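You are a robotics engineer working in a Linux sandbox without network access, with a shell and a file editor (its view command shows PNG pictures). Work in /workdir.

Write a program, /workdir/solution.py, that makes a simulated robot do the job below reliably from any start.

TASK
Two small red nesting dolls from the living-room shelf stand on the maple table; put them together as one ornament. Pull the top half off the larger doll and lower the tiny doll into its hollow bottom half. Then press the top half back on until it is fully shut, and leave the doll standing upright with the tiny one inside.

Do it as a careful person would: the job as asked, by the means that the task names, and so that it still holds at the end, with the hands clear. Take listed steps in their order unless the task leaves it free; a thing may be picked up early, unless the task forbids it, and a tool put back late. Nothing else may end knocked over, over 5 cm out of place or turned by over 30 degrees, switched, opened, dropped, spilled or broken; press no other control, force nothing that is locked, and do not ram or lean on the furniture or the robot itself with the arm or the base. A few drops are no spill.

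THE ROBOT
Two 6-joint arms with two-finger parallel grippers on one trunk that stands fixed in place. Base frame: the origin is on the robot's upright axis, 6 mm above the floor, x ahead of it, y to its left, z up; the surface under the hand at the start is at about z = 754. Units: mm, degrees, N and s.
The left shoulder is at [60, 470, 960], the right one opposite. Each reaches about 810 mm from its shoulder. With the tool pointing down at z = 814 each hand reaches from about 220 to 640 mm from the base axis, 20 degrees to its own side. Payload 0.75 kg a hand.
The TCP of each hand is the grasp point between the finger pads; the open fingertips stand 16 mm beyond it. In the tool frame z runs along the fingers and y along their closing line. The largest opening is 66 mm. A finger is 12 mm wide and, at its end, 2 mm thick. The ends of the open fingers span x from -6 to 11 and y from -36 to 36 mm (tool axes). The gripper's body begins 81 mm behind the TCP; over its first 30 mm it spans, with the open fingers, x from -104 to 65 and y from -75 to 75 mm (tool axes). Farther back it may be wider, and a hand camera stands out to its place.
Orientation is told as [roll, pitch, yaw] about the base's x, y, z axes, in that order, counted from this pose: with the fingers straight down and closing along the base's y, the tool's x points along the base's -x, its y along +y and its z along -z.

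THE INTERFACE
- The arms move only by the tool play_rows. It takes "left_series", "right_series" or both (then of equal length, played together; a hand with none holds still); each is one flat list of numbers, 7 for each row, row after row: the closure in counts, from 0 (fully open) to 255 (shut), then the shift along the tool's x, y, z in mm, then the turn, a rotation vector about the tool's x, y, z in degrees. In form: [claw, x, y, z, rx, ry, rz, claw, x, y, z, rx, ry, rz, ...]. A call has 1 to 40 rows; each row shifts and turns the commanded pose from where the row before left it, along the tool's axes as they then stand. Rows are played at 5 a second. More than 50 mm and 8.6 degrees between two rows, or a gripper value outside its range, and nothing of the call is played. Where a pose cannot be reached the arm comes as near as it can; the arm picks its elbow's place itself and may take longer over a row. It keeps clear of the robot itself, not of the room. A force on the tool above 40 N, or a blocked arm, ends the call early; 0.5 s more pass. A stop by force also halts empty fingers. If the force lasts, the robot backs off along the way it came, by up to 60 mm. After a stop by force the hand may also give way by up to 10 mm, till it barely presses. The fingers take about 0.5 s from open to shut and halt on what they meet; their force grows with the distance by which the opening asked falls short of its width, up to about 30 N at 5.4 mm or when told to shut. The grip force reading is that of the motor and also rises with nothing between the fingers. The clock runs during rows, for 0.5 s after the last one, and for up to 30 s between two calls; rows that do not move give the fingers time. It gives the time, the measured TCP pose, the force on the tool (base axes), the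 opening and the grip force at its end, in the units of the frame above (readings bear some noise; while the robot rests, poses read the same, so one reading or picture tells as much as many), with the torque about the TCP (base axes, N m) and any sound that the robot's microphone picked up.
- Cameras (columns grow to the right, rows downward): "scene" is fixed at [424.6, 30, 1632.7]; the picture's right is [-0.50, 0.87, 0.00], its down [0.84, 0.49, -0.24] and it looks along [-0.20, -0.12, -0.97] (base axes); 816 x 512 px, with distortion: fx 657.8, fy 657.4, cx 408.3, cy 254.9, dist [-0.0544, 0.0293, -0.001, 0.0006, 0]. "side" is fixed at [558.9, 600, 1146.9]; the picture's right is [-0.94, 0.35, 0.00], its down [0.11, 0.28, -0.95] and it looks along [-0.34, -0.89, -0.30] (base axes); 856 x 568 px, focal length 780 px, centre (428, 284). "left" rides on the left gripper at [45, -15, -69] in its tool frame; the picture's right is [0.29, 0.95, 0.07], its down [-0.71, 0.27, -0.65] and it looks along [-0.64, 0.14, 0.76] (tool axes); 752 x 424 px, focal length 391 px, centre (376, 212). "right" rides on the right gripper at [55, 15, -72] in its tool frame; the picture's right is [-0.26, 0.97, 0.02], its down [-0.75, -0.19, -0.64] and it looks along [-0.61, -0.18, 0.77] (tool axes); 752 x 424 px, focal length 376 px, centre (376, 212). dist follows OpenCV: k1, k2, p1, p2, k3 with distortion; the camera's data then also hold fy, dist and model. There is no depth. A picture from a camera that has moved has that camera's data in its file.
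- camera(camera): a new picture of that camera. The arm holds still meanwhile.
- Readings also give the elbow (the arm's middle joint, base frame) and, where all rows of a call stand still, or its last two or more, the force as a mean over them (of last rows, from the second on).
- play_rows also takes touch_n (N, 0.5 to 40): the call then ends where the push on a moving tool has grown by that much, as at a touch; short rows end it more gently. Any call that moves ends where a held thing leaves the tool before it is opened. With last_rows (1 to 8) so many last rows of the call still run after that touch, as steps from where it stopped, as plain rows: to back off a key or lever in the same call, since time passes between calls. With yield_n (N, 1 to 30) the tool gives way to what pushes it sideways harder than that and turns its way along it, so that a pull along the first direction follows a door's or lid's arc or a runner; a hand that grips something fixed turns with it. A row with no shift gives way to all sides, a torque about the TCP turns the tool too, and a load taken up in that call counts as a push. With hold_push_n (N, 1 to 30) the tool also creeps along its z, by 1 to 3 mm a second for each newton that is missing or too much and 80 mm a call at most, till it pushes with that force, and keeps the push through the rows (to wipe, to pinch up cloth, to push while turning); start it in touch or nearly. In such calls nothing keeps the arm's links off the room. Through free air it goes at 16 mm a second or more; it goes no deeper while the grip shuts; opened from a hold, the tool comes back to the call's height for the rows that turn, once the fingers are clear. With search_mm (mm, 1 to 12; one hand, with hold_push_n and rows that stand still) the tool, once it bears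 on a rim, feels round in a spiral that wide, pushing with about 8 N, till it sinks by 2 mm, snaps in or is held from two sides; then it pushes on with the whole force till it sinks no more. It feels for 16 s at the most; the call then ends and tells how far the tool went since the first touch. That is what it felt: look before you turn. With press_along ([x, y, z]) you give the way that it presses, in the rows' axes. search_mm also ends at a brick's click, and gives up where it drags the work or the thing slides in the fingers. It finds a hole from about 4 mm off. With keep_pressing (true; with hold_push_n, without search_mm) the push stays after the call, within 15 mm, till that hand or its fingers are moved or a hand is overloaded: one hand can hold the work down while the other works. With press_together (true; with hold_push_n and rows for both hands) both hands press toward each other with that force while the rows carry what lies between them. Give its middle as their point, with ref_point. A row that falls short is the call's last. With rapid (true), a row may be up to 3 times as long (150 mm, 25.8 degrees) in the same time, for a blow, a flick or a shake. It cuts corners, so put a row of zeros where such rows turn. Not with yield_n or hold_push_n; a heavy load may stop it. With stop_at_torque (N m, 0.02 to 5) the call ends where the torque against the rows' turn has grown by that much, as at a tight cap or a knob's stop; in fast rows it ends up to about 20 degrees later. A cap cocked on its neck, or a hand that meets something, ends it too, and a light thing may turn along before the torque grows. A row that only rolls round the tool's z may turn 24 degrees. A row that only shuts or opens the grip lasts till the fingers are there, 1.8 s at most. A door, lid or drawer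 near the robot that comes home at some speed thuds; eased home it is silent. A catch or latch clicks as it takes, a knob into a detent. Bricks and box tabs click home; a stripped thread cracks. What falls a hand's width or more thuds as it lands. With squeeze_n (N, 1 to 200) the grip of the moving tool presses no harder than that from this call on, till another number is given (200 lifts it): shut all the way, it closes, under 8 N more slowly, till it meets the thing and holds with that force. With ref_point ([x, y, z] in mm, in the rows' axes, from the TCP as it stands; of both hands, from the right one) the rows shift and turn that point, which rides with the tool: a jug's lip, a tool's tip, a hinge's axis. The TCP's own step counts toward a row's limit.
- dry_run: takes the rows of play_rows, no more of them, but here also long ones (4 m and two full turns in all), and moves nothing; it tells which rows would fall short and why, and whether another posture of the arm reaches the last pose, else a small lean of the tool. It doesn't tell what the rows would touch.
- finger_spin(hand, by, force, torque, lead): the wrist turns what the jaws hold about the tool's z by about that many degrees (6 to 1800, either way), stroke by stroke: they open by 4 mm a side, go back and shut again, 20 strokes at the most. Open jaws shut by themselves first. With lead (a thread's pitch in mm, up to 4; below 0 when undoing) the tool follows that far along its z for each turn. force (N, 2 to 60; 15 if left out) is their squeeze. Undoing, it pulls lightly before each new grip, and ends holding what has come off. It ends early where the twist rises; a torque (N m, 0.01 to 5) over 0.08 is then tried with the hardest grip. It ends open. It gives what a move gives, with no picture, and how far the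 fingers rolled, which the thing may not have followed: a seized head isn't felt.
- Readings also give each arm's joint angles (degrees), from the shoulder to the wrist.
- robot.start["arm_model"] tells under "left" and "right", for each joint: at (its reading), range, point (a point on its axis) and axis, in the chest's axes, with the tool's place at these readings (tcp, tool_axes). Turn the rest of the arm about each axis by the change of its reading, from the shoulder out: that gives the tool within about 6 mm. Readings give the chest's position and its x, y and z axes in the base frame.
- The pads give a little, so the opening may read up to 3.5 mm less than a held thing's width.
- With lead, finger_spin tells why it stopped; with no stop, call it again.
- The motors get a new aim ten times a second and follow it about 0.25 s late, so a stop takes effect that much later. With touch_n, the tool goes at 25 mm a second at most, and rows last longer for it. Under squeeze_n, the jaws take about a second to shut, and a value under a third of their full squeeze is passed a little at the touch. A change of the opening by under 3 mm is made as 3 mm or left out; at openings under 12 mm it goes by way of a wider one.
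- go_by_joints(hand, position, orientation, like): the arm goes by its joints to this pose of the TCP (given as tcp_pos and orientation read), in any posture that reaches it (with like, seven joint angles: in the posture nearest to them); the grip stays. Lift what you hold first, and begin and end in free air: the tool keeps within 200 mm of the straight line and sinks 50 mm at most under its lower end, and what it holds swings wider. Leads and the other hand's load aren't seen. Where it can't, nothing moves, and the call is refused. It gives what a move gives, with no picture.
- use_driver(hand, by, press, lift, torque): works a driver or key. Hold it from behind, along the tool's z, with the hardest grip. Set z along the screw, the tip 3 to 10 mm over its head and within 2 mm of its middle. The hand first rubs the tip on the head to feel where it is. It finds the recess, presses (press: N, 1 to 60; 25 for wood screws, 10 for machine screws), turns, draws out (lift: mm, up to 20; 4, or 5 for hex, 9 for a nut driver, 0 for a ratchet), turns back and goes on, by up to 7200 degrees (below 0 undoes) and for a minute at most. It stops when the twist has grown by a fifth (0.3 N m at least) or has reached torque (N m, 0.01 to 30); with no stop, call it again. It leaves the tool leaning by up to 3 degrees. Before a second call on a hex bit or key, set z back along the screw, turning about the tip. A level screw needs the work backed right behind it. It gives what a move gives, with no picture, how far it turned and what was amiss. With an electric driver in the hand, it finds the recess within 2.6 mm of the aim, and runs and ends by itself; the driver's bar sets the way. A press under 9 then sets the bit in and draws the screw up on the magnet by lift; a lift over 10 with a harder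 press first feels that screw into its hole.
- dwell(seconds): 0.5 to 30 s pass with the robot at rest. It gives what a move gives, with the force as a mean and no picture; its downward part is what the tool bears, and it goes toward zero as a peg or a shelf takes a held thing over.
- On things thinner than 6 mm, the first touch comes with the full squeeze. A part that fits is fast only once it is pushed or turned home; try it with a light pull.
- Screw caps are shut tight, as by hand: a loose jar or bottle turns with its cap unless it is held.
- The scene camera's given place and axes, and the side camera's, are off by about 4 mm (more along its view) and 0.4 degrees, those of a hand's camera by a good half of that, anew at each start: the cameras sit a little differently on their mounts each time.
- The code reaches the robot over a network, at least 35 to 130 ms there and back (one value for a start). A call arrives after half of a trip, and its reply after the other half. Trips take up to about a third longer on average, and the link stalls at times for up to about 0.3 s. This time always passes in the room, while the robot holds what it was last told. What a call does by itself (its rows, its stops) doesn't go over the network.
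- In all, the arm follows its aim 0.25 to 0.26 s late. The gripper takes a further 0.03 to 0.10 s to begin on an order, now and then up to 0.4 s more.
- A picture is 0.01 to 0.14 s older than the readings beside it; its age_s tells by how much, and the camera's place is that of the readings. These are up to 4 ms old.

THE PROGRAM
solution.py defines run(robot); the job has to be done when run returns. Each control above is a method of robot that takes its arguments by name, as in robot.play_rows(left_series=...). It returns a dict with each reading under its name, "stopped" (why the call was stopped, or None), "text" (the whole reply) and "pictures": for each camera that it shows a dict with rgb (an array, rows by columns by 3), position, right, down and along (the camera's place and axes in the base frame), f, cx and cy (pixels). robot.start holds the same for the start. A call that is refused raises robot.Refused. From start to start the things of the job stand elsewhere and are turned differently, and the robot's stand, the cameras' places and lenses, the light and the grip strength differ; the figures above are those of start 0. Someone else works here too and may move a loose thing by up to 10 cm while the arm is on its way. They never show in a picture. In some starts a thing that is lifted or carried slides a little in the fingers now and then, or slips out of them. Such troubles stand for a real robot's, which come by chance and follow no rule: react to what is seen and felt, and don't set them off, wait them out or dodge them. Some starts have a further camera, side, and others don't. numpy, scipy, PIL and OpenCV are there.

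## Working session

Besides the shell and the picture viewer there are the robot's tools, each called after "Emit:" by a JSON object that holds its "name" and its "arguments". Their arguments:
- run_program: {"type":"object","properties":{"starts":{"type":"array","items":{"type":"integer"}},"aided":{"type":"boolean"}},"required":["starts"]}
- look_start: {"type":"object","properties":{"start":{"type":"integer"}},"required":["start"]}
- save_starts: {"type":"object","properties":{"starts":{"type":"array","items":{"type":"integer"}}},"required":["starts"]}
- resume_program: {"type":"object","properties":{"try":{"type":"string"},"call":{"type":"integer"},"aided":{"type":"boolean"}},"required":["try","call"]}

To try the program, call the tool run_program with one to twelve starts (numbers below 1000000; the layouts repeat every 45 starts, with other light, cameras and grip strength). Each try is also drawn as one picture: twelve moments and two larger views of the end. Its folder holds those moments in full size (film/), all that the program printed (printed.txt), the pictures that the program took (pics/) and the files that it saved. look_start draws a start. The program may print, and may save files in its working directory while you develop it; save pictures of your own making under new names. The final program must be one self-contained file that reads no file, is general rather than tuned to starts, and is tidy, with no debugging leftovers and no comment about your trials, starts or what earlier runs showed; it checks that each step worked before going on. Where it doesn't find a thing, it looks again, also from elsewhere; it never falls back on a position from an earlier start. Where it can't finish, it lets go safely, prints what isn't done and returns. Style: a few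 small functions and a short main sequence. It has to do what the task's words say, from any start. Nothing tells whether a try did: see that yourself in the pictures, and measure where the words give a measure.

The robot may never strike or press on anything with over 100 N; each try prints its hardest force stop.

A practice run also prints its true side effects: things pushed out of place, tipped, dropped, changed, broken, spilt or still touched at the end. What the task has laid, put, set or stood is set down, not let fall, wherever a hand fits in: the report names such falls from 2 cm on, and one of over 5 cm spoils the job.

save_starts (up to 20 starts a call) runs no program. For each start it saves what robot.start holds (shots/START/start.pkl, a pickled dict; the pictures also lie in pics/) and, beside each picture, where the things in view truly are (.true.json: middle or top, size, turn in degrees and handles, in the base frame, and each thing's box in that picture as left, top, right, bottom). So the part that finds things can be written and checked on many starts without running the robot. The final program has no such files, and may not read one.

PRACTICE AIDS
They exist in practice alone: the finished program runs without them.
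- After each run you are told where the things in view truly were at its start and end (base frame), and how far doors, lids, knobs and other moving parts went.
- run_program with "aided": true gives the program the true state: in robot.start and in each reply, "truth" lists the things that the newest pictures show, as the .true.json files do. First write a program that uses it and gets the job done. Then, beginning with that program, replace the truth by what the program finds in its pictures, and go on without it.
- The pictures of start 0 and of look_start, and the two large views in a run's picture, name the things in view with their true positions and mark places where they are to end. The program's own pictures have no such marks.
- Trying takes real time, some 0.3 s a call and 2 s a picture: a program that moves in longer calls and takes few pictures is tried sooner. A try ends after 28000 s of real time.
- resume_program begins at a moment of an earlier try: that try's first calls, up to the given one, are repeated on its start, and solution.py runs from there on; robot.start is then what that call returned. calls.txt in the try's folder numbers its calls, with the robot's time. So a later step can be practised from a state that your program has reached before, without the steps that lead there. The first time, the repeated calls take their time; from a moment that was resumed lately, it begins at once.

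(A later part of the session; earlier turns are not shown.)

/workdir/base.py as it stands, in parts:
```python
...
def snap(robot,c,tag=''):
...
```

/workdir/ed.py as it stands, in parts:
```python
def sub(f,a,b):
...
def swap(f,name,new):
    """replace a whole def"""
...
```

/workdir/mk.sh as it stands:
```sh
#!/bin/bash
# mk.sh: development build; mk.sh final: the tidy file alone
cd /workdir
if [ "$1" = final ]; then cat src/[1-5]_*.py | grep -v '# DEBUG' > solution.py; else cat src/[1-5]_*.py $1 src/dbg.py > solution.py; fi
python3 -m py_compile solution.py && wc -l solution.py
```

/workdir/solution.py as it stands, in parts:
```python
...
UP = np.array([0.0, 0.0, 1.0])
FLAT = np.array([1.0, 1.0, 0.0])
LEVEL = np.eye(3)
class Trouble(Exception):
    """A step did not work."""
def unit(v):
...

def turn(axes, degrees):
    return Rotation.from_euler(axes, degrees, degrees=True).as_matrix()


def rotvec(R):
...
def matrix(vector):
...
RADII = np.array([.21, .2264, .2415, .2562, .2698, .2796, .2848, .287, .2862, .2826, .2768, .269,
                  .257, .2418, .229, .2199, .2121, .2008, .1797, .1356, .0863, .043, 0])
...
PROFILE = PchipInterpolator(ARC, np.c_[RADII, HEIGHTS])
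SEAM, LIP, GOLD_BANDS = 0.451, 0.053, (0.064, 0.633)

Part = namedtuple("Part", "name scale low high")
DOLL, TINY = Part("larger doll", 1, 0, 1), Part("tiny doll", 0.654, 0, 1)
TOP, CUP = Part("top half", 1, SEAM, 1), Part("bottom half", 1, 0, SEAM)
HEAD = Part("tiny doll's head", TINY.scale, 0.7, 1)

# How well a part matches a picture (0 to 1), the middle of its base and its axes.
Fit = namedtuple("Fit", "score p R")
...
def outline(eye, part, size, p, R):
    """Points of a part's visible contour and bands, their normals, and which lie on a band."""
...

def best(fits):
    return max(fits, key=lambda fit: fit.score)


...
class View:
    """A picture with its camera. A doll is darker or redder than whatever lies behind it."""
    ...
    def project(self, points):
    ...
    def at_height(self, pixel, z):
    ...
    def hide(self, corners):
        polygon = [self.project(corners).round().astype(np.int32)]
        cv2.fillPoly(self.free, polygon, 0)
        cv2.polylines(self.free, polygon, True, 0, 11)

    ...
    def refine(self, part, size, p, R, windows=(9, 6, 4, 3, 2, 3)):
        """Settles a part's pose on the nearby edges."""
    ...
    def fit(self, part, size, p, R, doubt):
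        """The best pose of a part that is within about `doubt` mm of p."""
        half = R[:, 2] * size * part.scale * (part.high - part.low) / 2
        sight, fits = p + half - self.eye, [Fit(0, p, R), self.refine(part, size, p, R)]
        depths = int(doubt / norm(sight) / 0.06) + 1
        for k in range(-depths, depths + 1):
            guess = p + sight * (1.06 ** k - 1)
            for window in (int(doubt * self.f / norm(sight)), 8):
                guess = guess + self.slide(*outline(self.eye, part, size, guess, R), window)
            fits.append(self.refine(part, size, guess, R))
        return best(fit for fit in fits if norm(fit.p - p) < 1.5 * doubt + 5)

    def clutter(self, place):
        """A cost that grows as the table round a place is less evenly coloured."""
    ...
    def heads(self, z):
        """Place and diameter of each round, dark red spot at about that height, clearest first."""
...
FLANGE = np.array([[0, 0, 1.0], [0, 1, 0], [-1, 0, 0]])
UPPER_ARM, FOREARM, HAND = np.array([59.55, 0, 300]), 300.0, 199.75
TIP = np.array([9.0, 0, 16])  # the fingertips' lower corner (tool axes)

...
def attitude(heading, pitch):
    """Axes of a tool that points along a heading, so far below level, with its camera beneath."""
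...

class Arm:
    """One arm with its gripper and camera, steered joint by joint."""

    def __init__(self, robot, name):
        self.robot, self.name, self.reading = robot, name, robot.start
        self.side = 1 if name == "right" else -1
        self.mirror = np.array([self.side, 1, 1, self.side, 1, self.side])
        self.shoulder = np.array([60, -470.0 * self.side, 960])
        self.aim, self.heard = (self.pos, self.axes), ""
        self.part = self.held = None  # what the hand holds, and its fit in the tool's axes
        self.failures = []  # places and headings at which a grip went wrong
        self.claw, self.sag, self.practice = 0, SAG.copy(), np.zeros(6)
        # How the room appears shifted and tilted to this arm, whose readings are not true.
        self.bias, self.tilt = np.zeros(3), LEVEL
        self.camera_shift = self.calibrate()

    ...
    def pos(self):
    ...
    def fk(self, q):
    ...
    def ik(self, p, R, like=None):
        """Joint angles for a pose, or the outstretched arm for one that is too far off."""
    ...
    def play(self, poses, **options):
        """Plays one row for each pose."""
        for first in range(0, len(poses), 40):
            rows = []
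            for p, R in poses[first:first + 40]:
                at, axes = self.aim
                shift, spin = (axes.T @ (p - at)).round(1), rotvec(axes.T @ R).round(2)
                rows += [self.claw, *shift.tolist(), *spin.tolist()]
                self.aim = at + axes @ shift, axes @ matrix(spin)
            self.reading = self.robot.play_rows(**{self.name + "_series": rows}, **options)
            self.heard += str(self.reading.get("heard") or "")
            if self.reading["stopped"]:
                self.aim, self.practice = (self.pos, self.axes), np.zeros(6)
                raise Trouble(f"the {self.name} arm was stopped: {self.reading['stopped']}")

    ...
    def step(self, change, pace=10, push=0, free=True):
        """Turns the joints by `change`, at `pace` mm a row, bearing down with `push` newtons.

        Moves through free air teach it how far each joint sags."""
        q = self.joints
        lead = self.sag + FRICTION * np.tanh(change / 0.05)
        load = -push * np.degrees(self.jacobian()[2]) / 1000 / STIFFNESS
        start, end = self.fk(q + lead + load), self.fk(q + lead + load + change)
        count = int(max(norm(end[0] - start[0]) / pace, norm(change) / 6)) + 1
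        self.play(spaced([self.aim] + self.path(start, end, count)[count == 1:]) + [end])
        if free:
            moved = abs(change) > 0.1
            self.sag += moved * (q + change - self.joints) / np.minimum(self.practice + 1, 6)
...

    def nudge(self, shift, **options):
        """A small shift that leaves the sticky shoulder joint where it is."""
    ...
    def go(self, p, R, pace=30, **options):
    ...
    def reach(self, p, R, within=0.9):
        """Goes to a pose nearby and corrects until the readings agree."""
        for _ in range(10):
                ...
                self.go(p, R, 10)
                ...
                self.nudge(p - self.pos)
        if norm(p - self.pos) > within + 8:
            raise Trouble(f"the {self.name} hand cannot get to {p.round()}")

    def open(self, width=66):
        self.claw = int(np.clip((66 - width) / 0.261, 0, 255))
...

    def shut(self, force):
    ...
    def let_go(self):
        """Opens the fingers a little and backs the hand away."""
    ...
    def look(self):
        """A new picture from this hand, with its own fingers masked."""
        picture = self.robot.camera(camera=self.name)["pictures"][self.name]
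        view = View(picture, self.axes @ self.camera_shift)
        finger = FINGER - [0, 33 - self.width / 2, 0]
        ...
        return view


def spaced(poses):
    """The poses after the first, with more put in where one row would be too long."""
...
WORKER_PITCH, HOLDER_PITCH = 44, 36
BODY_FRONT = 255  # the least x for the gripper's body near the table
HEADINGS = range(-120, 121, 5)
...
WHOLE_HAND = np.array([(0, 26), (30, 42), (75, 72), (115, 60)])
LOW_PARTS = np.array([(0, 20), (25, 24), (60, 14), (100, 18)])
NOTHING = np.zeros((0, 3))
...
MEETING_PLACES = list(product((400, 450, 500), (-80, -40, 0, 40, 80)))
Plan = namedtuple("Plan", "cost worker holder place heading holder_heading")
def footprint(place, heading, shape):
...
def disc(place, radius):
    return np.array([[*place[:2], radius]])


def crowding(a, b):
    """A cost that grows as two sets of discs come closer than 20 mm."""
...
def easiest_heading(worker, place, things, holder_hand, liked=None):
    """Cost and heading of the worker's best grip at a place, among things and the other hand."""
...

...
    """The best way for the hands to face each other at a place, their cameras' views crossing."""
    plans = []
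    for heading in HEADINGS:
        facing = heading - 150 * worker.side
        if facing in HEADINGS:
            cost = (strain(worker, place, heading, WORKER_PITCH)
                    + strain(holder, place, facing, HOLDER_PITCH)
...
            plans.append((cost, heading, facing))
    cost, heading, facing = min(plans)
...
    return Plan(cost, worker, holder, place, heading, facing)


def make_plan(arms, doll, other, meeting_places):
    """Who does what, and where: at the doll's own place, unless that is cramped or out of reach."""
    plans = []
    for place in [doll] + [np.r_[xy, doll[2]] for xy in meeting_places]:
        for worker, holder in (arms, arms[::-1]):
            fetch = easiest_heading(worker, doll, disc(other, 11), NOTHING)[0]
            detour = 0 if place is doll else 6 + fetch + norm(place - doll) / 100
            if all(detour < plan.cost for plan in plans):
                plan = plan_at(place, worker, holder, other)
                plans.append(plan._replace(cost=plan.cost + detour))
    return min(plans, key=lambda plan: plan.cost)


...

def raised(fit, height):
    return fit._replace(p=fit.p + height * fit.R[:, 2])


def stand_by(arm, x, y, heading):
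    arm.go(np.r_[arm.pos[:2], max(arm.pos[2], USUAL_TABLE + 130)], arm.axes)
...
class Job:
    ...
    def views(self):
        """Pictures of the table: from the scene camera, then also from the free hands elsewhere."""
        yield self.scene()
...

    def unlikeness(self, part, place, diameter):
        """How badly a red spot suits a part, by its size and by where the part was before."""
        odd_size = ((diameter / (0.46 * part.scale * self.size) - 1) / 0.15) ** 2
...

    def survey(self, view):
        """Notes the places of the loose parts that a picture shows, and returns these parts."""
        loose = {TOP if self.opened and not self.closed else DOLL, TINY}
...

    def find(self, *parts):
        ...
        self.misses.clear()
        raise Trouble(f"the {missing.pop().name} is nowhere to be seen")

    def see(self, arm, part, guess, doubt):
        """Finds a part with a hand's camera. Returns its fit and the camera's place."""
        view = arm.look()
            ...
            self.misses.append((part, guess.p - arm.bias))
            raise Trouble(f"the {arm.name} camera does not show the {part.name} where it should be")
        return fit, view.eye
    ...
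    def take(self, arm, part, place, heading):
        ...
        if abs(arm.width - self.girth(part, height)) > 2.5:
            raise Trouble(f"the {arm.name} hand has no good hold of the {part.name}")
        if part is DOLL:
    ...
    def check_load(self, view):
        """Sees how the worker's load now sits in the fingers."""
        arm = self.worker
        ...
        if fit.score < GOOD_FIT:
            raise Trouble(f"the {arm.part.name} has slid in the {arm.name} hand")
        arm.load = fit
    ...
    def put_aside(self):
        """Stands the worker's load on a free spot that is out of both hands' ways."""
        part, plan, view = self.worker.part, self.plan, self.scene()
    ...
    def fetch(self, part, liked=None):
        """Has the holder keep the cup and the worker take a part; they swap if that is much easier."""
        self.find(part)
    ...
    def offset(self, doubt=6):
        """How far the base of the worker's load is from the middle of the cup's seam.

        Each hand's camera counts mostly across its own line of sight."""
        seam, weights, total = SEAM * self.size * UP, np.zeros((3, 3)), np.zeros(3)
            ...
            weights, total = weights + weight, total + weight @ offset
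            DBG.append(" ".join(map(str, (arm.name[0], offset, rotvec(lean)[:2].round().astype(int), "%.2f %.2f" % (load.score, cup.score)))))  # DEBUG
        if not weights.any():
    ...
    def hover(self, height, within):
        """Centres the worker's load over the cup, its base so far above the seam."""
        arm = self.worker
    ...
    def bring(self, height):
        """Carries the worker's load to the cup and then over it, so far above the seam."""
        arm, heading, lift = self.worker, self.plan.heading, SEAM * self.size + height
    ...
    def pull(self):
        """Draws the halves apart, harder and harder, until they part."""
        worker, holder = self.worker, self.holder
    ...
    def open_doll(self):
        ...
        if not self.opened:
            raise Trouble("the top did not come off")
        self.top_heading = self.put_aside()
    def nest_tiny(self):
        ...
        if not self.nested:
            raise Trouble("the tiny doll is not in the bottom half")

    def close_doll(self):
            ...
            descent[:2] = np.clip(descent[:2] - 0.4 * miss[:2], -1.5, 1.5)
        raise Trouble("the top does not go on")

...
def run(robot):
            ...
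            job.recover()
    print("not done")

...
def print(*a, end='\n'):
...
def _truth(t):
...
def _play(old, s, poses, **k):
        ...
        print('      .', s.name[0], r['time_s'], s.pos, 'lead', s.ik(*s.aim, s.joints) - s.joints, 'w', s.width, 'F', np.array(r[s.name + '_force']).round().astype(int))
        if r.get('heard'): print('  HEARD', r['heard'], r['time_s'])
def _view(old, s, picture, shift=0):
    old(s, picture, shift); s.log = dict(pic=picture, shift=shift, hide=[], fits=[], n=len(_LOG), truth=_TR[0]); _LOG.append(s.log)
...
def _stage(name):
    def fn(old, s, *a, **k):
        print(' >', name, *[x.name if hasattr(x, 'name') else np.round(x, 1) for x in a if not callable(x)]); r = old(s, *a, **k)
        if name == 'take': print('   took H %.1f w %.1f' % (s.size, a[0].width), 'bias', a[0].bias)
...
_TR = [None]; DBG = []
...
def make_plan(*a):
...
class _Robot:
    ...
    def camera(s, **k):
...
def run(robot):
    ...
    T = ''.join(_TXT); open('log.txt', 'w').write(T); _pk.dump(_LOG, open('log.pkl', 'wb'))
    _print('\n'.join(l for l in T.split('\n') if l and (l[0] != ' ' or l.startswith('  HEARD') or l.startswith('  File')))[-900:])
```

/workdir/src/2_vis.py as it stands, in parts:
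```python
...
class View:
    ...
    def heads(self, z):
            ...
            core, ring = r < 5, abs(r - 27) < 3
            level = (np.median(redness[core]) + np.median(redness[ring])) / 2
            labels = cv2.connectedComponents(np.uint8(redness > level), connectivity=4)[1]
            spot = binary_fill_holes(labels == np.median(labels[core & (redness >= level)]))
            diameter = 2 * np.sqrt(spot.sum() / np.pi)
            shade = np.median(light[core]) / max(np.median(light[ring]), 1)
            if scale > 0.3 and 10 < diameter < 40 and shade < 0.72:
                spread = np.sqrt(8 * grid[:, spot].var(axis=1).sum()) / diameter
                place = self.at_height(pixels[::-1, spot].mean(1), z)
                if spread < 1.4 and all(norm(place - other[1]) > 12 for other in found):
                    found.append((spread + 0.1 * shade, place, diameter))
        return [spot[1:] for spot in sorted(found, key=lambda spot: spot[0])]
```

```bash
cd /workdir && python3 - <<'EOF'
from ed import *
sub(2,'''            level = (np.median(redness[core]) + np.median(redness[ring])) / 2
            labels = cv2.connectedComponents(np.uint8(redness > level), connectivity=4)[1]
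            spot = binary_fill_holes(labels == np.median(labels[core & (redness >= level)]))
            diameter = 2 * np.sqrt(spot.sum() / np.pi)
            shade = np.median(light[core]) / max(np.median(light[ring]), 1)
            if scale > 0.3 and 10 < diameter < 40 and shade < 0.72:
                spread = np.sqrt(8 * grid[:, spot].var(axis=1).sum()) / diameter
                place = self.at_height(pixels[::-1, spot].mean(1), z)
                if spread < 1.4 and all(norm(place - other[1]) > 12 for other in found):
''','''            redness -= np.median(redness[ring])
            contrast, mottle = np.median(redness[core]), np.percentile(abs(redness[ring]), 60)
            shade = np.median(light[core]) / max(np.median(light[ring]), 1)
            if scale > 0.3 and 0.11 < contrast < 0.62 and mottle < 0.1 and shade < 0.78:
                labels = cv2.connectedComponents(np.uint8(redness > contrast / 2), connectivity=4)[1]
                spot = binary_fill_holes(labels == np.bincount(labels[core])[1:].argmax() + 1)
                diameter = 2 * np.sqrt(spot.sum() / np.pi)
                spread = np.sqrt(8 * grid[:, spot].var(axis=1).sum()) / diameter
                place = self.at_height(pixels[::-1, spot].mean(1), z)
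                if 11 < diameter < 33 and spread < 1.4 and all(norm(place - s[1]) > 12 for s in found):
''')
sub(2,'''Part = namedtuple("Part", "name scale low high")
DOLL, TINY = Part("larger doll", 1, 0, 1), Part("tiny doll", 0.654, 0, 1)
TOP, CUP = Part("top half", 1, SEAM, 1), Part("bottom half", 1, 0, SEAM)
HEAD = Part("tiny doll's head", TINY.scale, 0.7, 1)
''','''# A part's size against the larger doll, its stretch of the profile, and its tilt when it lies.
Part = namedtuple("Part", "name scale low high lying")
DOLL, TINY = Part("larger doll", 1, 0, 1, 92), Part("tiny doll", 0.654, 0, 1, 98)
TOP, CUP = Part("top half", 1, SEAM, 1, 106), Part("bottom half", 1, 0, SEAM, 80)
HEAD = Part("tiny doll's head", TINY.scale, 0.7, 1, None)
''')
sub(3,'''class Arm:
    """One arm with its gripper and camera, steered joint by joint."""

    def __init__(self, robot, name):
        self.robot, self.name, self.reading = robot, name, robot.start
''','''class Link:
    """The robot's controls, with its newest readings and all that it has heard."""

    def __init__(self, robot):
        self.robot, self.reading, self.heard = robot, dict(robot.start), ""

    def call(self, control, **arguments):
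        try:
            reply = getattr(self.robot, control)(**arguments)
        except self.robot.Refused as refusal:
            raise Trouble(f"the robot refused: {refusal}")
        self.reading.update(reply)
        self.heard += str(reply.get("heard") or "")
        return reply

    def picture(self, camera):
        return self.call("camera", camera=camera)["pictures"][camera]


class Arm:
    """One arm with its gripper and camera, steered joint by joint."""

    def __init__(self, link, name):
        self.link, self.name, self.reading = link, name, link.reading
''')
sub(3,'self.aim, self.heard = (self.pos, self.axes), ""','self.aim = self.pos, self.axes')
sub(3,'''            self.reading = self.robot.play_rows(**{self.name + "_series": rows}, **options)
            self.heard += str(self.reading.get("heard") or "")
            if self.reading["stopped"]:
''','''            if self.link.call("play_rows", **{self.name + "_series": rows}, **options)["stopped"]:
''')
sub(3,'''        picture = self.robot.camera(camera=self.name)["pictures"][self.name]
        view = View(picture, self''','''        view = View(self.link.picture(self.name), self''')
swap(3,'path','''
    def path(self, first, last, count):
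        """Poses along a line between two postures. The hand stays level, and pitches down on the
        way to spare the wrist a flip; where that doesn't help, it turns as its joints do."""
        swing = [self.fk(q) for q in np.linspace(first, last, count + 1)]
        line = np.linspace(swing[0][0], swing[-1][0], count + 1)
        ends = [Rotation.from_matrix(swing[k][1] @ FLANGE.T).as_euler("ZXY", degrees=True) for k in (0, -1)]
        bow = np.outer(np.sin(np.linspace(0, np.pi, count + 1)), (0, 0, 1))
        paths = [(35, list(zip(line, [R for _, R in swing])))]
        for dip in range(0, 50, 10):
            poses = list(zip(line, turn("ZXY", np.linspace(*ends, count + 1) + dip * bow) @ FLANGE))
            jump = abs(np.diff([self.ik(*pose) for pose in poses], axis=0)).max()
            paths.append((max(jump, 10) + 0.3 * dip, poses))
        return cheapest(paths)[1]
''')
sub(3,'''        start, end = self.fk(q + lead + load), self.fk(q + lead + load + change)
        count = int(max(norm(end[0] - start[0]) / pace, norm(change) / 6)) + 1
        self.play(spaced([self.aim] + self.path(start, end, count)[count == 1:]) + [end])
''','''        count = int(max(norm(self.fk(q + change)[0] - self.pos) / pace, norm(change) / 6)) + 1
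        poses = self.path(q + lead + load, q + lead + load + change, count)
        self.play(spaced([self.aim] + poses[count == 1:]) + poses[-1:])
''')
sub(3,'''        if norm(p - self.pos) > within + 8:''','''        if norm(p - self.pos) > within + 8:''')
sub(3,'''    def open(self''','''    def bear(self, push):
        """Stays where it is and bears down with so many newtons."""
        self.step(np.zeros(6), push=push, free=False)

    def open(self''')
sub(1,'''def turn(axes''','''def cheapest(options):
    return min(options, key=lambda option: option[0])


def turn(axes''')
sub(4,"min(plans, key=lambda plan: plan.cost)","cheapest(plans)")
sub(6,"for x in a if not callable(x)","for x in a if not isinstance(x, Fit)")
sub(6,"        if r.get('heard'): print('  HEARD', r['heard'], r['time_s'])\n","def _call(old, s, c, **k):\n    r = old(s, c, **k)\n    if r.get('heard'): print('  HEARD', r['heard'], r['time_s'])\n    return r\n_wrap(Link, 'call', _call)\n")
sub(6,"l.startswith('  File')))[-900:])","l.startswith('  File'))).replace('  HEARD ', '').replace('; the commanded pose is now the measured one', '').replace('\\n', '; ')[-420:])")
EOF
cat > src/5_job.py <<'EOF'
# ---------------------------------------------------------------- finding

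USUAL_SIZE, USUAL_TABLE = 55.5, 760.0  # first guesses only; both are then measured
GOOD_FIT, FAIR_FIT = 0.45, 0.35
# Poses high at an arm's own side (x, y and heading for the right one), its camera on the table.
LOOKOUTS = [(300, -280, 45), (420, -380, 90), (330, -520, -30)]


def rise(arm):
    arm.go(np.r_[arm.pos[:2], max(arm.pos[2], USUAL_TABLE + 130)], arm.axes)


def stand_by(arm, lookout=LOOKOUTS[0]):
    x, y, heading = lookout
    rise(arm)
    arm.go(np.array([x, y * arm.side, USUAL_TABLE + 230]), attitude(heading * arm.side, 90), 40)


class Finder:
    """Keeps track of the dolls' size and of where their parts are."""

    def __init__(self, robot):
        self.link = Link(robot)
        self.holder, self.worker = self.arms = [Arm(self.link, "left"), Arm(self.link, "right")]
        self.size, self.sized = USUAL_SIZE, False  # the larger doll's height
        self.parts = {DOLL, TINY}  # what there is apart from each other
        self.places, self.misses = {}, []  # where parts were last seen, and sought in vain

    def views(self):
        """Pictures of the table: from the scene camera, then also from the free hands elsewhere."""
        yield View(self.link.picture("scene"))
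        for lookout, arm in product(LOOKOUTS, self.arms):
            if not arm.part:
                stand_by(arm, lookout)
                yield View(self.link.picture("scene"))
                yield arm.look()

    def unlikeness(self, part, place, diameter):
        """How badly a red spot suits a part, by its size and by where the part was before."""
        odd_size = ((diameter / (0.45 * part.scale * self.size) - 1) / 0.15) ** 2
        moved = norm(place - self.places.get(part, place))
        missed = sum(what is part and norm(place - where) < 20 for what, where in self.misses)
        remote = moved > 400 or min(norm(place - arm.shoulder) for arm in self.arms) > 800
        return min(odd_size, 3) + np.sqrt(moved / 20) + 2 * missed + 9 * remote

    def survey(self, view):
        """Notes the places of the loose parts that a picture shows, and returns these parts."""
        parts = list(self.parts - {CUP} - {arm.part for arm in self.arms})
        spots = [(head - 30 * UP, diameter) for head, diameter in view.heads(USUAL_TABLE + 30)
                 if CUP not in self.parts or norm((head - self.places[CUP]) * FLAT) > 20]
        costs = np.full((len(parts), len(spots) + 2), 9.0)
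        for (i, part), (rank, spot) in product(enumerate(parts), enumerate(spots)):
            costs[i, rank] = self.unlikeness(part, *spot) + rank / 2
        found = {part: spots[k][0] for part, k in zip(parts, linear_sum_assignment(costs)[1]) if k < len(spots)}
        print("   survey", *[np.r_[p[:2], d].round().astype(int) for p, d in spots], *["%s %s" % (k.name[:3], v[:2].astype(int)) for k, v in found.items()])  # DEBUG
        self.places.update(found)
        return set(found)

    def find(self, *parts):
        missing = set(parts)
        for view in self.views():
            missing -= self.survey(view)
            if not missing:
                return
        self.misses.clear()
        raise Trouble(f"the {missing.pop().name} is nowhere to be seen")

    def see(self, arm, part, guess, doubt):
        """Finds a part with a hand's camera."""
        fit = arm.look().fit(part, self.size, guess.p, guess.R, doubt)
        if fit.score < GOOD_FIT:
            raise Trouble(f"the {arm.name} camera does not show the {part.name} where it should be")
        return fit

    def look_at(self, arm, part, place, heading):
        """Brings a hand's camera near a place and sees how the part stands or lies there."""
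        if strain(arm, place, heading, WORKER_PITCH) > 100:
            raise Trouble(f"the {part.name} is out of reach")
        guess, R = place + arm.bias, attitude(heading, 66)
        arm.open()
        arm.go(guess + turn("z", heading) @ (-80, 0, 80) - R @ TIP, R)
        view = arm.look()
        fits = [view.fit(part, self.size, guess, arm.tilt, 45, 25)]
        if fits[0].score < 0.75:
            for azimuth in range(0, 360, 30):
                R = arm.tilt @ turn("ZY", [azimuth, part.lying])
                length = (part.high - part.low - 0.2) * R[:, 2] * FLAT
                p = guess + part.scale * self.size * (0.3 * UP - length)
                fits.append(view.fit(part, self.size, p, R, 40, 25))
        fit = best([fits[0]._replace(score=fits[0].score + 0.05)] + fits[1:])
        if fit.score < 0.55:
            self.misses.append((part, place))
            raise Trouble(f"the {part.name} is not where it was")
        return fit

    def in_cup(self, part):
        """Whether the holder's camera shows a part just above the cup's seam."""
        guess = raised(self.holder.load, SEAM * self.size + 2)
        return self.holder.look().fit(part, self.size, guess.p, guess.R, 4).score > GOOD_FIT


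# ---------------------------------------------------------------- taking and setting down

# A point of the tool is put so high on a part's axis; R is the tool's axes in the part's.
Grip = namedtuple("Grip", "point height R")
# The stages of closing in: the hand's offset (tool axes), its tolerance, and the fit's doubt.
APPROACH = [((12, 0, -42), 4, 20), ((-2, 0, -4), 2, 10)] + 3 * [((0, 0, 0), 0.9, 5)]
SQUEEZE = {DOLL: 200, TOP: 200, CUP: 200, TINY: 18}


def grip_pose(fit, grip, offset=(0, 0, 0)):
    R = fit.R @ grip.R
    return raised(fit, grip.height).p + R @ np.subtract(offset, grip.point), R


class Handler(Finder):
    """Takes parts, carries them and stands them on the table."""

    def close_in(self, arm, part, fit, grip, stages):
        """Brings the open fingers round a part, looking anew at each stage, and shuts them lightly."""
        arm.open(BELLY * part.scale * self.size + 17)
        for offset, within, doubt in stages:
            arm.reach(*grip_pose(fit, grip, offset), within)
            fit = self.see(arm, part, fit, doubt)
            if norm(grip_pose(fit, grip)[0] - arm.pos) < 1.3:
                break
        arm.shut(8)
        return fit

    def measure(self, arm, fit, R):
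        """Gauges the larger doll's belly between the fingers, since a picture has no scale."""
        grip = Grip((3, 0, 0), 0.42 * self.size, R)
        fit = self.close_in(arm, DOLL, fit, grip, APPROACH[:3])
        scale = (arm.width + PAD_GIVE) / BELLY / self.size
        if abs(scale - 1) > 0.2:
            raise Trouble("the fingers have missed the larger doll")
        self.size, self.sized = self.size * scale, True
        arm.open(arm.width + 17)
        return self.see(arm, DOLL, fit, 15)

    def grasp(self, arm, part, fit, grip, stages):
        fit = self.close_in(arm, part, fit, grip, stages)
        if not -4 < arm.width + PAD_GIVE - BELLY * part.scale * self.size < 2:
            raise Trouble(f"the {arm.name} hand has no good hold of the {part.name}")
        arm.shut(SQUEEZE[part])
        arm.part, arm.load = part, fit

    def take(self, arm, part, place, heading):
        """Grips a standing part: the holder below the seam, the worker above it."""
        R = attitude(heading, HOLDER_PITCH if arm is self.holder else WORKER_PITCH)
        fit, stages = self.look_at(arm, part, place, heading), APPROACH
        self.require_standing(arm, part, fit)
        arm.failures.append((place, heading))
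        if not self.sized:
            fit, stages = self.measure(arm, fit, R), APPROACH[2:]
        if arm is self.holder:
            grip = Grip(TIP, 4.5, R)
        else:
            heights = {DOLL: SEAM * self.size + 2.5, TOP: 3.5, TINY: 0.47 * TINY.scale * self.size}
            grip = Grip(TIP + (1, 0, -1), heights[part], R)
        self.grasp(arm, part, fit, grip, stages)
        arm.bias, arm.tilt = arm.load.p - place, arm.load.R
        arm.failures.pop()

    def check_load(self, view):
        """Sees how the worker's load now sits in the fingers."""
        arm = self.worker
        fit = view.fit(arm.part, self.size, arm.load.p, arm.load.R, 8)
        if fit.score < GOOD_FIT:
            raise Trouble(f"the {arm.part.name} has slid in the {arm.name} hand")
        arm.load = fit
        print("      . held", arm.held.p, np.degrees(np.cross(UP, attitude(0, WORKER_PITCH) @ arm.held.R[:, 2]))[:2], arm.width)  # DEBUG
        return fit

    def upright(self, place, heading):
        """The worker's pose that holds its load upright at a place, leaning by 8 degrees at most."""
        arm = self.worker
        R = arm.tilt @ attitude(heading, WORKER_PITCH)
        lean = np.degrees(np.cross(R @ arm.held.R[:, 2], arm.tilt[:, 2]))
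        R = matrix(lean * 8 / max(norm(lean), 8)) @ R
        return place - R @ arm.held.p, R

    def carry(self, place, heading, lift):
        """Lifts the worker's load and brings it over a place as this arm reads it."""
        arm = self.worker
        arm.reach(arm.pos + (place[2] + lift - arm.load.p[2]) * UP, arm.axes, 4)
        arm.go(*self.upright(place + lift * UP, heading), 20)

    def lower(self, p, R):
        """Lowers the worker toward a pose until its load is held up. Tells whether it was."""
        arm = self.worker
        arm.reach(p + 10 * UP, R, 3)
        for depth in range(-2, 17, 3):
            arm.go(p - depth * UP, R, 3, free=False)
            if arm.pos[2] > p[2] - depth + 2.5:
                arm.bear(0)
                return True
        arm.go(p, R)
        return False

    def set_down(self, place, heading):
        """Carries the worker's load to a place and lowers it. Tells whether it stands there."""
        arm = self.worker
        self.carry(place + arm.bias, heading, 58 if arm.part is DOLL else 48)
        with suppress(Trouble):
            self.check_load(arm.look())
        stands = self.lower(*self.upright(place + arm.bias, heading))
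        self.places[arm.part], arm.bias = place, arm.load.p - place
        return stands

    def others(self, part):
        """Discs for the other parts."""
        return np.vstack([NOTHING] + [disc(self.places[other], 17 * other.scale) for other in self.parts - {part}])

    def require_standing(self, arm, part, fit):
        """Where a part lies, begins to stand it up and has the step start over."""
        if fit.R[2, 2] > 0.7:
            return
        fit = fit._replace(p=fit.p - arm.bias)
        if self.holder.part and norm(self.holder.pos - fit.p) < 300:
            self.holder.let_go()
        free = [arm for arm in self.arms if not arm.part]
        for arm in free:
            stand_by(arm)
        self.stand_up(free, part, fit)
        raise Trouble(f"the {part.name} had fallen over")

    def stand_up(self, arms, part, fit):
        """Grips a lying part from its head's side and stands it up. Where no arm gets round to that
        side, turns it on the table so that one does."""
        place, azimuth = np.r_[fit.p[:2], USUAL_TABLE], np.degrees(np.arctan2(fit.R[1, 2], fit.R[0, 2]))
        _, arm, facing, pitch = plan_lying(arms, place, azimuth, self.others(part))
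        print("   lying %.1f" % _, arm.name, facing, pitch, "azimuth", azimuth)  # DEBUG
        self.worker, self.holder = arm, self.arms[arm is self.arms[0]]
        height = 7 if part is TOP else 0.38 * part.scale * self.size
        grip = Grip((4, 0, 9), height, attitude(0, pitch - part.lying) @ turn("z", facing))
        fit = Fit(0, fit.p + arm.bias, arm.tilt @ turn("ZY", [azimuth, part.lying]))
        p, R = grip_pose(fit, grip, (25, 0, -110))
        arm.go(p + 70 * UP, R)
        self.grasp(arm, part, fit, grip, [((25, 0, -110), 6, 40)] + APPROACH)
        rest, lay = arm.pos, arm.axes
        arm.reach(rest + 45 * UP, lay, 4)
        spots = [place + turn("z", angle) @ (r, 0, 0) for angle, r in product(range(0, 360, 45), (0, 50))]
        if facing == 0 and pitch > 110:
            _, heading, spot = cheapest((*easiest_heading(arm, spot, self.others(part), NOTHING), spot) for spot in spots)
            self.set_down(spot, heading)
        else:
            _, by = cheapest((strain_at(arm, rest, turn("z", by) @ lay) + abs(by) / 100
                              + plan_lying(arms, place, azimuth + by, self.others(part))[0], by)
                             for by in range(-150, 151, 15) if by)
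            self.lower(rest, turn("z", by) @ lay)
        arm.let_go()


# ---------------------------------------------------------------- the job

class Job(Handler):
    """The steps of the job. Each can be begun again after trouble."""

    def __init__(self, robot):
        super().__init__(robot)
        self.plan = self.home = self.home_heading = self.top_heading = None
        self.cup = None  # the bottom half as the worker sees it
        self.aloft = self.nested = False

    @property
    def joined(self):
        """The halves part with a pop and go home with a snap."""
        return self.link.heard.rfind("snap") >= self.link.heard.rfind("pop")

    def note_halves(self, apart):
        self.parts = ({TOP, CUP} if apart else {DOLL}) | (set() if self.nested else {TINY})

    def heading_for(self, part, place, liked=None):
        holder_hand = footprint(self.plan.place, self.plan.holder_heading, WHOLE_HAND)
        return easiest_heading(self.worker, place, self.others(part),
                               holder_hand if self.holder.part else NOTHING, liked)

    def adopt(self, plan):
        self.plan, self.worker, self.holder = plan, plan.worker, plan.holder

    def put_aside(self):
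        """Stands the worker's load on a free spot that is out of both hands' ways."""
        part, plan, view = self.worker.part, self.plan, View(self.link.picture("scene"))
        self.survey(view)
        ways = [footprint(plan.place, plan.heading, LOW_PARTS)]
        for other in self.parts - {part, CUP}:
            heading = self.heading_for(other, self.places[other], plan.heading)[1]
            ways += [footprint(self.places[other], heading, LOW_PARTS), disc(self.places[other], 30)]
        options = []
        for angle, radius in product(range(0, 360, 30), (0, 60, 90)):
            spot = self.home + turn("z", angle) @ (radius, 0, 0)
            cost, heading = self.heading_for(part, spot, plan.heading)
            cost += crowding(disc(spot, 17), np.vstack(ways)) + view.clutter(spot) + radius / 100
            options.append((cost, heading, spot))
        _, heading, spot = cheapest(options)
        self.set_down(spot, heading)
        self.worker.let_go()
        return heading

    def hold_halves(self):
        """Has the worker grip the top where it sits on the cup, and the holder the cup."""
        if self.holder.part:
            self.take(self.worker, TOP, self.plan.place + SEAM * self.size * UP, self.plan.heading)
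        else:
            self.find(*self.parts)
            place = self.places[DOLL]
            self.adopt(make_plan(self.arms, place, None if self.nested else self.places[TINY], MEETING_PLACES))
            heading = self.plan.heading if self.plan.place is place else self.heading_for(DOLL, place)[1]
            self.take(self.worker, DOLL, place, heading)
            if self.home is None:
                self.home, self.home_heading = place, heading
            if self.plan.place is not place:
                self.aloft = not self.set_down(self.plan.place, self.plan.heading)
            self.take(self.holder, DOLL, self.plan.place, self.plan.holder_heading)
            self.holder.part, self.holder.load = CUP, self.see(self.holder, DOLL, self.holder.load, 6)
            self.worker.part, self.worker.load = TOP, raised(self.worker.load, SEAM * self.size)
        self.cup = raised(self.check_load(self.worker.look()), -SEAM * self.size)._replace(R=self.worker.tilt)
        self.places[TOP] = self.places[CUP] = self.plan.place

    def fetch(self, part, liked):
        """Has the holder keep the cup and the worker take a part; they swap if that is much easier."""
        self.find(part)
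        place = self.places[part]
        plan = make_plan(self.arms, self.places[CUP], place, [])
        if self.holder.part and not self.aloft and self.heading_for(part, place)[0] > plan.cost + 8:
            self.holder.let_go()
        if not self.holder.part:
            for arm in self.arms:
                stand_by(arm)
            self.adopt(plan)
            self.take(self.holder, CUP, plan.place, plan.holder_heading)
            self.cup = None
        self.take(self.worker, part, place, self.heading_for(part, place, liked)[1])
        self.cup = self.cup or Fit(0, plan.place + self.worker.bias, self.worker.tilt)

    def offset(self, doubt=6):
        """How far the base of the worker's load is from the middle of the cup's seam.

        Each hand's camera counts mostly across its own line of sight."""
        part, seam = self.worker.part, SEAM * self.size
        near, far = self.worker.look(), self.holder.look()
        load, cup = self.check_load(near), self.cup
        near.hide(outline(near.eye, part, self.size, load.p, load.R)[0])
        far_cup = far.refine(CUP, self.size, self.holder.load.p, self.holder.load.R)
        across = far_cup.R @ cup.R.T
        far_load = far.fit(part, self.size, far_cup.p + across @ (load.p - cup.p), across @ load.R, doubt)
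        guess = load.p - across.T @ (far_load.p - far_cup.p) if far_load.score > FAIR_FIT else cup.p
        sightings = (far, far_load, far_cup), (near, load, near.fit(CUP, self.size, guess, cup.R, 5))
        weights, total = np.zeros((3, 3)), np.zeros(3)
        for view, above, below in sightings:
            sight = below.R.T @ unit(above.p - view.eye)
            weight = (LEVEL - 0.95 * np.outer(sight, sight)) * (min(above.score, below.score) > FAIR_FIT)
            weights += weight
            total += weight @ below.R.T @ (above.p - raised(below, seam).p)
            DBG.append(" ".join(map(str, (below.R.T @ (above.p - raised(below, seam).p), rotvec(below.R.T @ above.R)[:2].round().astype(int), "%.2f %.2f" % (above.score, below.score)))))  # DEBUG
        if not weights.any():
            raise Trouble(f"neither hand sees the {part.name} at the bottom half")
        offset = np.linalg.solve(weights, total)
        print("    H", DBG[-2], "W", DBG[-1], "=", offset, _truth(_TR[0]))  # DEBUG
        self.cup = raised(cup._replace(p=load.p - cup.R @ offset), -seam)
        return offset

    def over_cup(self, height):
        return self.upright(raised(self.cup, SEAM * self.size + height).p, self.plan.heading)

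    def bring(self, height):
        """Carries the worker's load to the cup and then over it, so far above the seam."""
        heading, self.worker.tilt = self.plan.heading, self.cup.R
        self.carry(self.cup.p - turn("z", heading) @ (40, 0, 0), heading, SEAM * self.size + height)
        self.offset(25)
        self.worker.reach(*self.over_cup(height), 2)

    def hover(self, height, within):
        """Centres the worker's load over the cup, its base so far above the seam."""
        for attempt in range(10):
            if norm((self.offset() - height * UP) * [1, 1, 0.5]) < within + attempt / 12:
                return
            self.worker.reach(*self.over_cup(height), 0.7 * within)
        raise Trouble(f"the {self.worker.part.name} could not be centred over the bottom half")

    def pull(self):
        """Draws the halves apart, harder and harder, until they part."""
        worker, holder = self.worker, self.holder
        seat, R, stand, S = worker.pos, worker.axes, holder.pos, holder.axes
        for force in range(0, 36, 4):
            holder.go(stand - 2 * UP, S, push=force / 2, free=False)
            worker.go(seat + 8 * UP, R, 4, push=-force, free=False)
            if not self.joined:
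                break
        holder.go(stand - 2 * UP, S, free=False)
        worker.go(seat + 14 * UP, R, free=False)

    def press(self):
        """Presses the top down, harder and harder, until it snaps home or proves to sit on the lip."""
        for force in range(0, 36, 5):
            self.worker.bear(force)
            miss = self.offset()
            if self.joined or force >= 10 and miss[2] > LIP * self.size - 0.5:
                break
        self.worker.bear(5 * self.joined)
        return miss

    def open_doll(self):
        self.hold_halves()
        self.offset()  # DEBUG
        self.pull()
        if self.offset()[2] < 5:
            raise Trouble("the top did not come off")
        self.note_halves(apart=True)
        self.top_heading = self.put_aside()

    def nest_tiny(self):
        self.fetch(TINY, self.plan.heading)
        self.bring(17)
        self.hover(7, 1.5)
        arm = self.worker
        room = (arm.pos + arm.axes @ TIP - arm.load.p)[2] - LIP * self.size - 3
        arm.reach(*self.over_cup(-1), 1.5)
        arm.go(*self.over_cup(-room), 3, free=False)
        self.holder.look()  # DEBUG
        arm.let_go()
        self.places[TINY], self.nested = self.plan.place, self.in_cup(HEAD)
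        if not self.nested:
            raise Trouble("the tiny doll is not in the bottom half")
        self.note_halves(apart=True)

    def close_doll(self):
        if TOP in self.parts:
            self.fetch(TOP, self.top_heading)
            self.bring(21)
            self.hover(19, 2.5)
        else:
            self.hold_halves()
        descent = -4.5 * UP
        for _ in range(10):
            self.hover(LIP * self.size + 2.5, 0.8)
            self.worker.nudge(descent, free=False)
            miss = self.press()
            if self.joined:
                self.places[DOLL] = self.plan.place
                return self.note_halves(apart=False)
            descent[:2] = np.clip(descent[:2] - 0.4 * miss[:2], -1.5, 1.5)
        raise Trouble("the top does not go on")

    def leave_standing(self):
        """Leaves the shut doll where it stood, sees that it is upright and clears the hands."""
        arm = self.worker
        if self.holder.part:
            if not arm.part:
                self.hold_halves()
            self.holder.open(self.holder.width + 14)
            arm.bear(0)
            self.holder.let_go()
            arm.part, arm.load = DOLL, raised(arm.load, -SEAM * self.size)
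        else:
            self.find(DOLL)
        heading = self.heading_for(DOLL, self.places[DOLL], self.plan.heading)[1]
        if norm(self.places[DOLL] - self.home) > 25:
            if not arm.part:
                self.take(arm, DOLL, self.places[DOLL], heading)
            stand_by(self.holder)
            heading = self.heading_for(DOLL, self.home, self.home_heading)[1]
            self.set_down(self.home, heading)
        arm.let_go()
        self.require_standing(arm, DOLL, self.look_at(arm, DOLL, self.places[DOLL], heading))
        for arm in self.arms:
            stand_by(arm)
        if not self.joined:
            raise Trouble("the top has come loose again")

    def recover(self):
        """After trouble: sets down the worker's load, clears the free hands and takes stock."""
        for arm in self.arms:
            arm.practice[:] = 0
            if arm.part and arm.width < 8:
                self.places[arm.part], arm.part = np.r_[(arm.load.p - arm.bias)[:2], USUAL_TABLE], None
        self.note_halves(apart=not self.joined)
        if self.worker.part is DOLL and not self.joined:
            self.worker.part, self.worker.load = TOP, raised(self.worker.load, SEAM * self.size)
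        for arm in self.arms:
            if not arm.part or arm is self.worker and arm.part not in self.parts:
                arm.look()  # DEBUG
                arm.let_go()
                stand_by(arm)
        if self.worker.part is DOLL:
            self.set_down(self.home, self.heading_for(DOLL, self.home, self.home_heading)[1])
            self.worker.let_go()
        elif self.worker.part:
            self.put_aside()
        stand_by(self.worker)
        if self.holder.part and not self.joined:
            covered = self.in_cup(TOP)
            self.nested = self.nested or not covered and self.in_cup(HEAD)
            self.note_halves(apart=not covered)


def run(robot):
    job = Job(robot)
    for attempt in range(6):
        try:
            if attempt:
                job.recover()
            if DOLL in job.parts and not job.nested:
                job.open_doll()
            if not job.nested:
                job.nest_tiny()
            if not job.joined:
                job.close_doll()
            job.leave_standing()
            print("done")
            return
        except Trouble as trouble:
            print(trouble)
    print("not done")
EOF
python3 - <<'EOF'
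from ed import *
sub(2,"def best(fits):",'''def raised(fit, height):
    return fit._replace(p=fit.p + height * fit.R[:, 2])


def best(fits):''')
sub(2,"SEAM, LIP, GOLD_BANDS = 0.451, 0.053,","BELLY, SEAM, LIP, GOLD_BANDS = 2 * RADII.max(), 0.451, 0.053,")
sub(3,"TIP = np","PAD_GIVE = 0.7  # in a light grip the opening reads so much too small\nTIP = np")
sub(2,"[self.project(corners).round().astype(np.int32)]","[cv2.convexHull(self.project(corners).round().astype(np.int32))]")
sub(2,'''doubt):
        """The best pose of a part that is within about `doubt` mm of p."""''','''doubt, rise=np.inf):
        """The best pose of a part within about `doubt` mm of p, and within `rise` of its height."""''')
sub(2,"< 1.5 * doubt + 5)","< 1.5 * doubt + 5 and abs(fit.p - p)[2] < rise)")
swap(4,'strain','''
def strain_at(arm, p, R):
    """A cost that grows as a pose nears the arm's limits or the robot's body."""
    far, q = norm(p - HAND * R[:, 2] - arm.shoulder), abs(arm.ik(p, R))
    excess = np.maximum(0, [(far - 560) / 18, (far - 590) / 3, (280 - far) / 15, (25 - q[4]) / 10,
                            (q[4] - 85) / 5, (q[3] - 120) / 10, (q[5] - 150) / 5,
                            (BODY_FRONT - (p - 110 * R[:, 2])[0]) / 8])
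    return excess @ excess


def strain(arm, place, heading, pitch):
    """The cost of a grip at a place; it grows where such a grip has failed."""
    R = attitude(heading, pitch)
    failed = sum(norm(place - where) < 25 and abs(heading - how) < 12 for where, how in arm.failures)
    return strain_at(arm, place + 20 * UP - R @ TIP, R) + (heading / 100) ** 2 + 2 * failed
''')
swap(4,'plan_at','''
def plan_at(place, worker, holder, other):
    """The best way for the hands to face each other at a place, their cameras' views crossing."""
    plans = []
    for heading in HEADINGS:
        facing = heading - 150 * worker.side
        if facing in HEADINGS:
            cost = (strain(worker, place, heading, WORKER_PITCH)
                    + strain(holder, place, facing, HOLDER_PITCH)
                    + crowding(footprint(place, heading, LOW_PARTS), disc(other, 9))
                    + crowding(footprint(place, facing, WHOLE_HAND), disc(other, 12)))
            plans.append((cost, heading, facing))
    cost, heading, facing = min(plans)
    if other is not None:
        cost += easiest_heading(worker, other, disc(place, 17), footprint(place, facing, WHOLE_HAND))[0]
    return Plan(cost, worker, holder, place, heading, facing)


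def plan_lying(arms, place, azimuth, things):
    """Cost, arm, roll and pitch of the best grip on a lying part whose head points to that azimuth."""
    options = []
    for arm, roll, pitch in product(arms, (0, 180), range(54, 130, 12)):
        R = attitude(azimuth, pitch) @ turn("z", roll)
        hand = np.c_[place[:2] - np.outer((0, 40), R[:2, 2]), (24, 30)]
        cost = strain_at(arm, place + 25 * UP, R) + crowding(hand, things)
        options.append((cost + (abs(pitch - 126) / 8 if roll == 0 and pitch > 110 else 8), arm, roll, pitch))
    return cheapest(options)
''')
sub(4,"    return np.array([[*place[:2], radius]])","    return NOTHING if place is None else np.array([[*place[:2], radius]])")
EOF
./mk.sh; python3 -m pyflakes solution.py 2>&1 | head -5
```

```text
1119 solution.py
python3.13: No module named pyflakes
```

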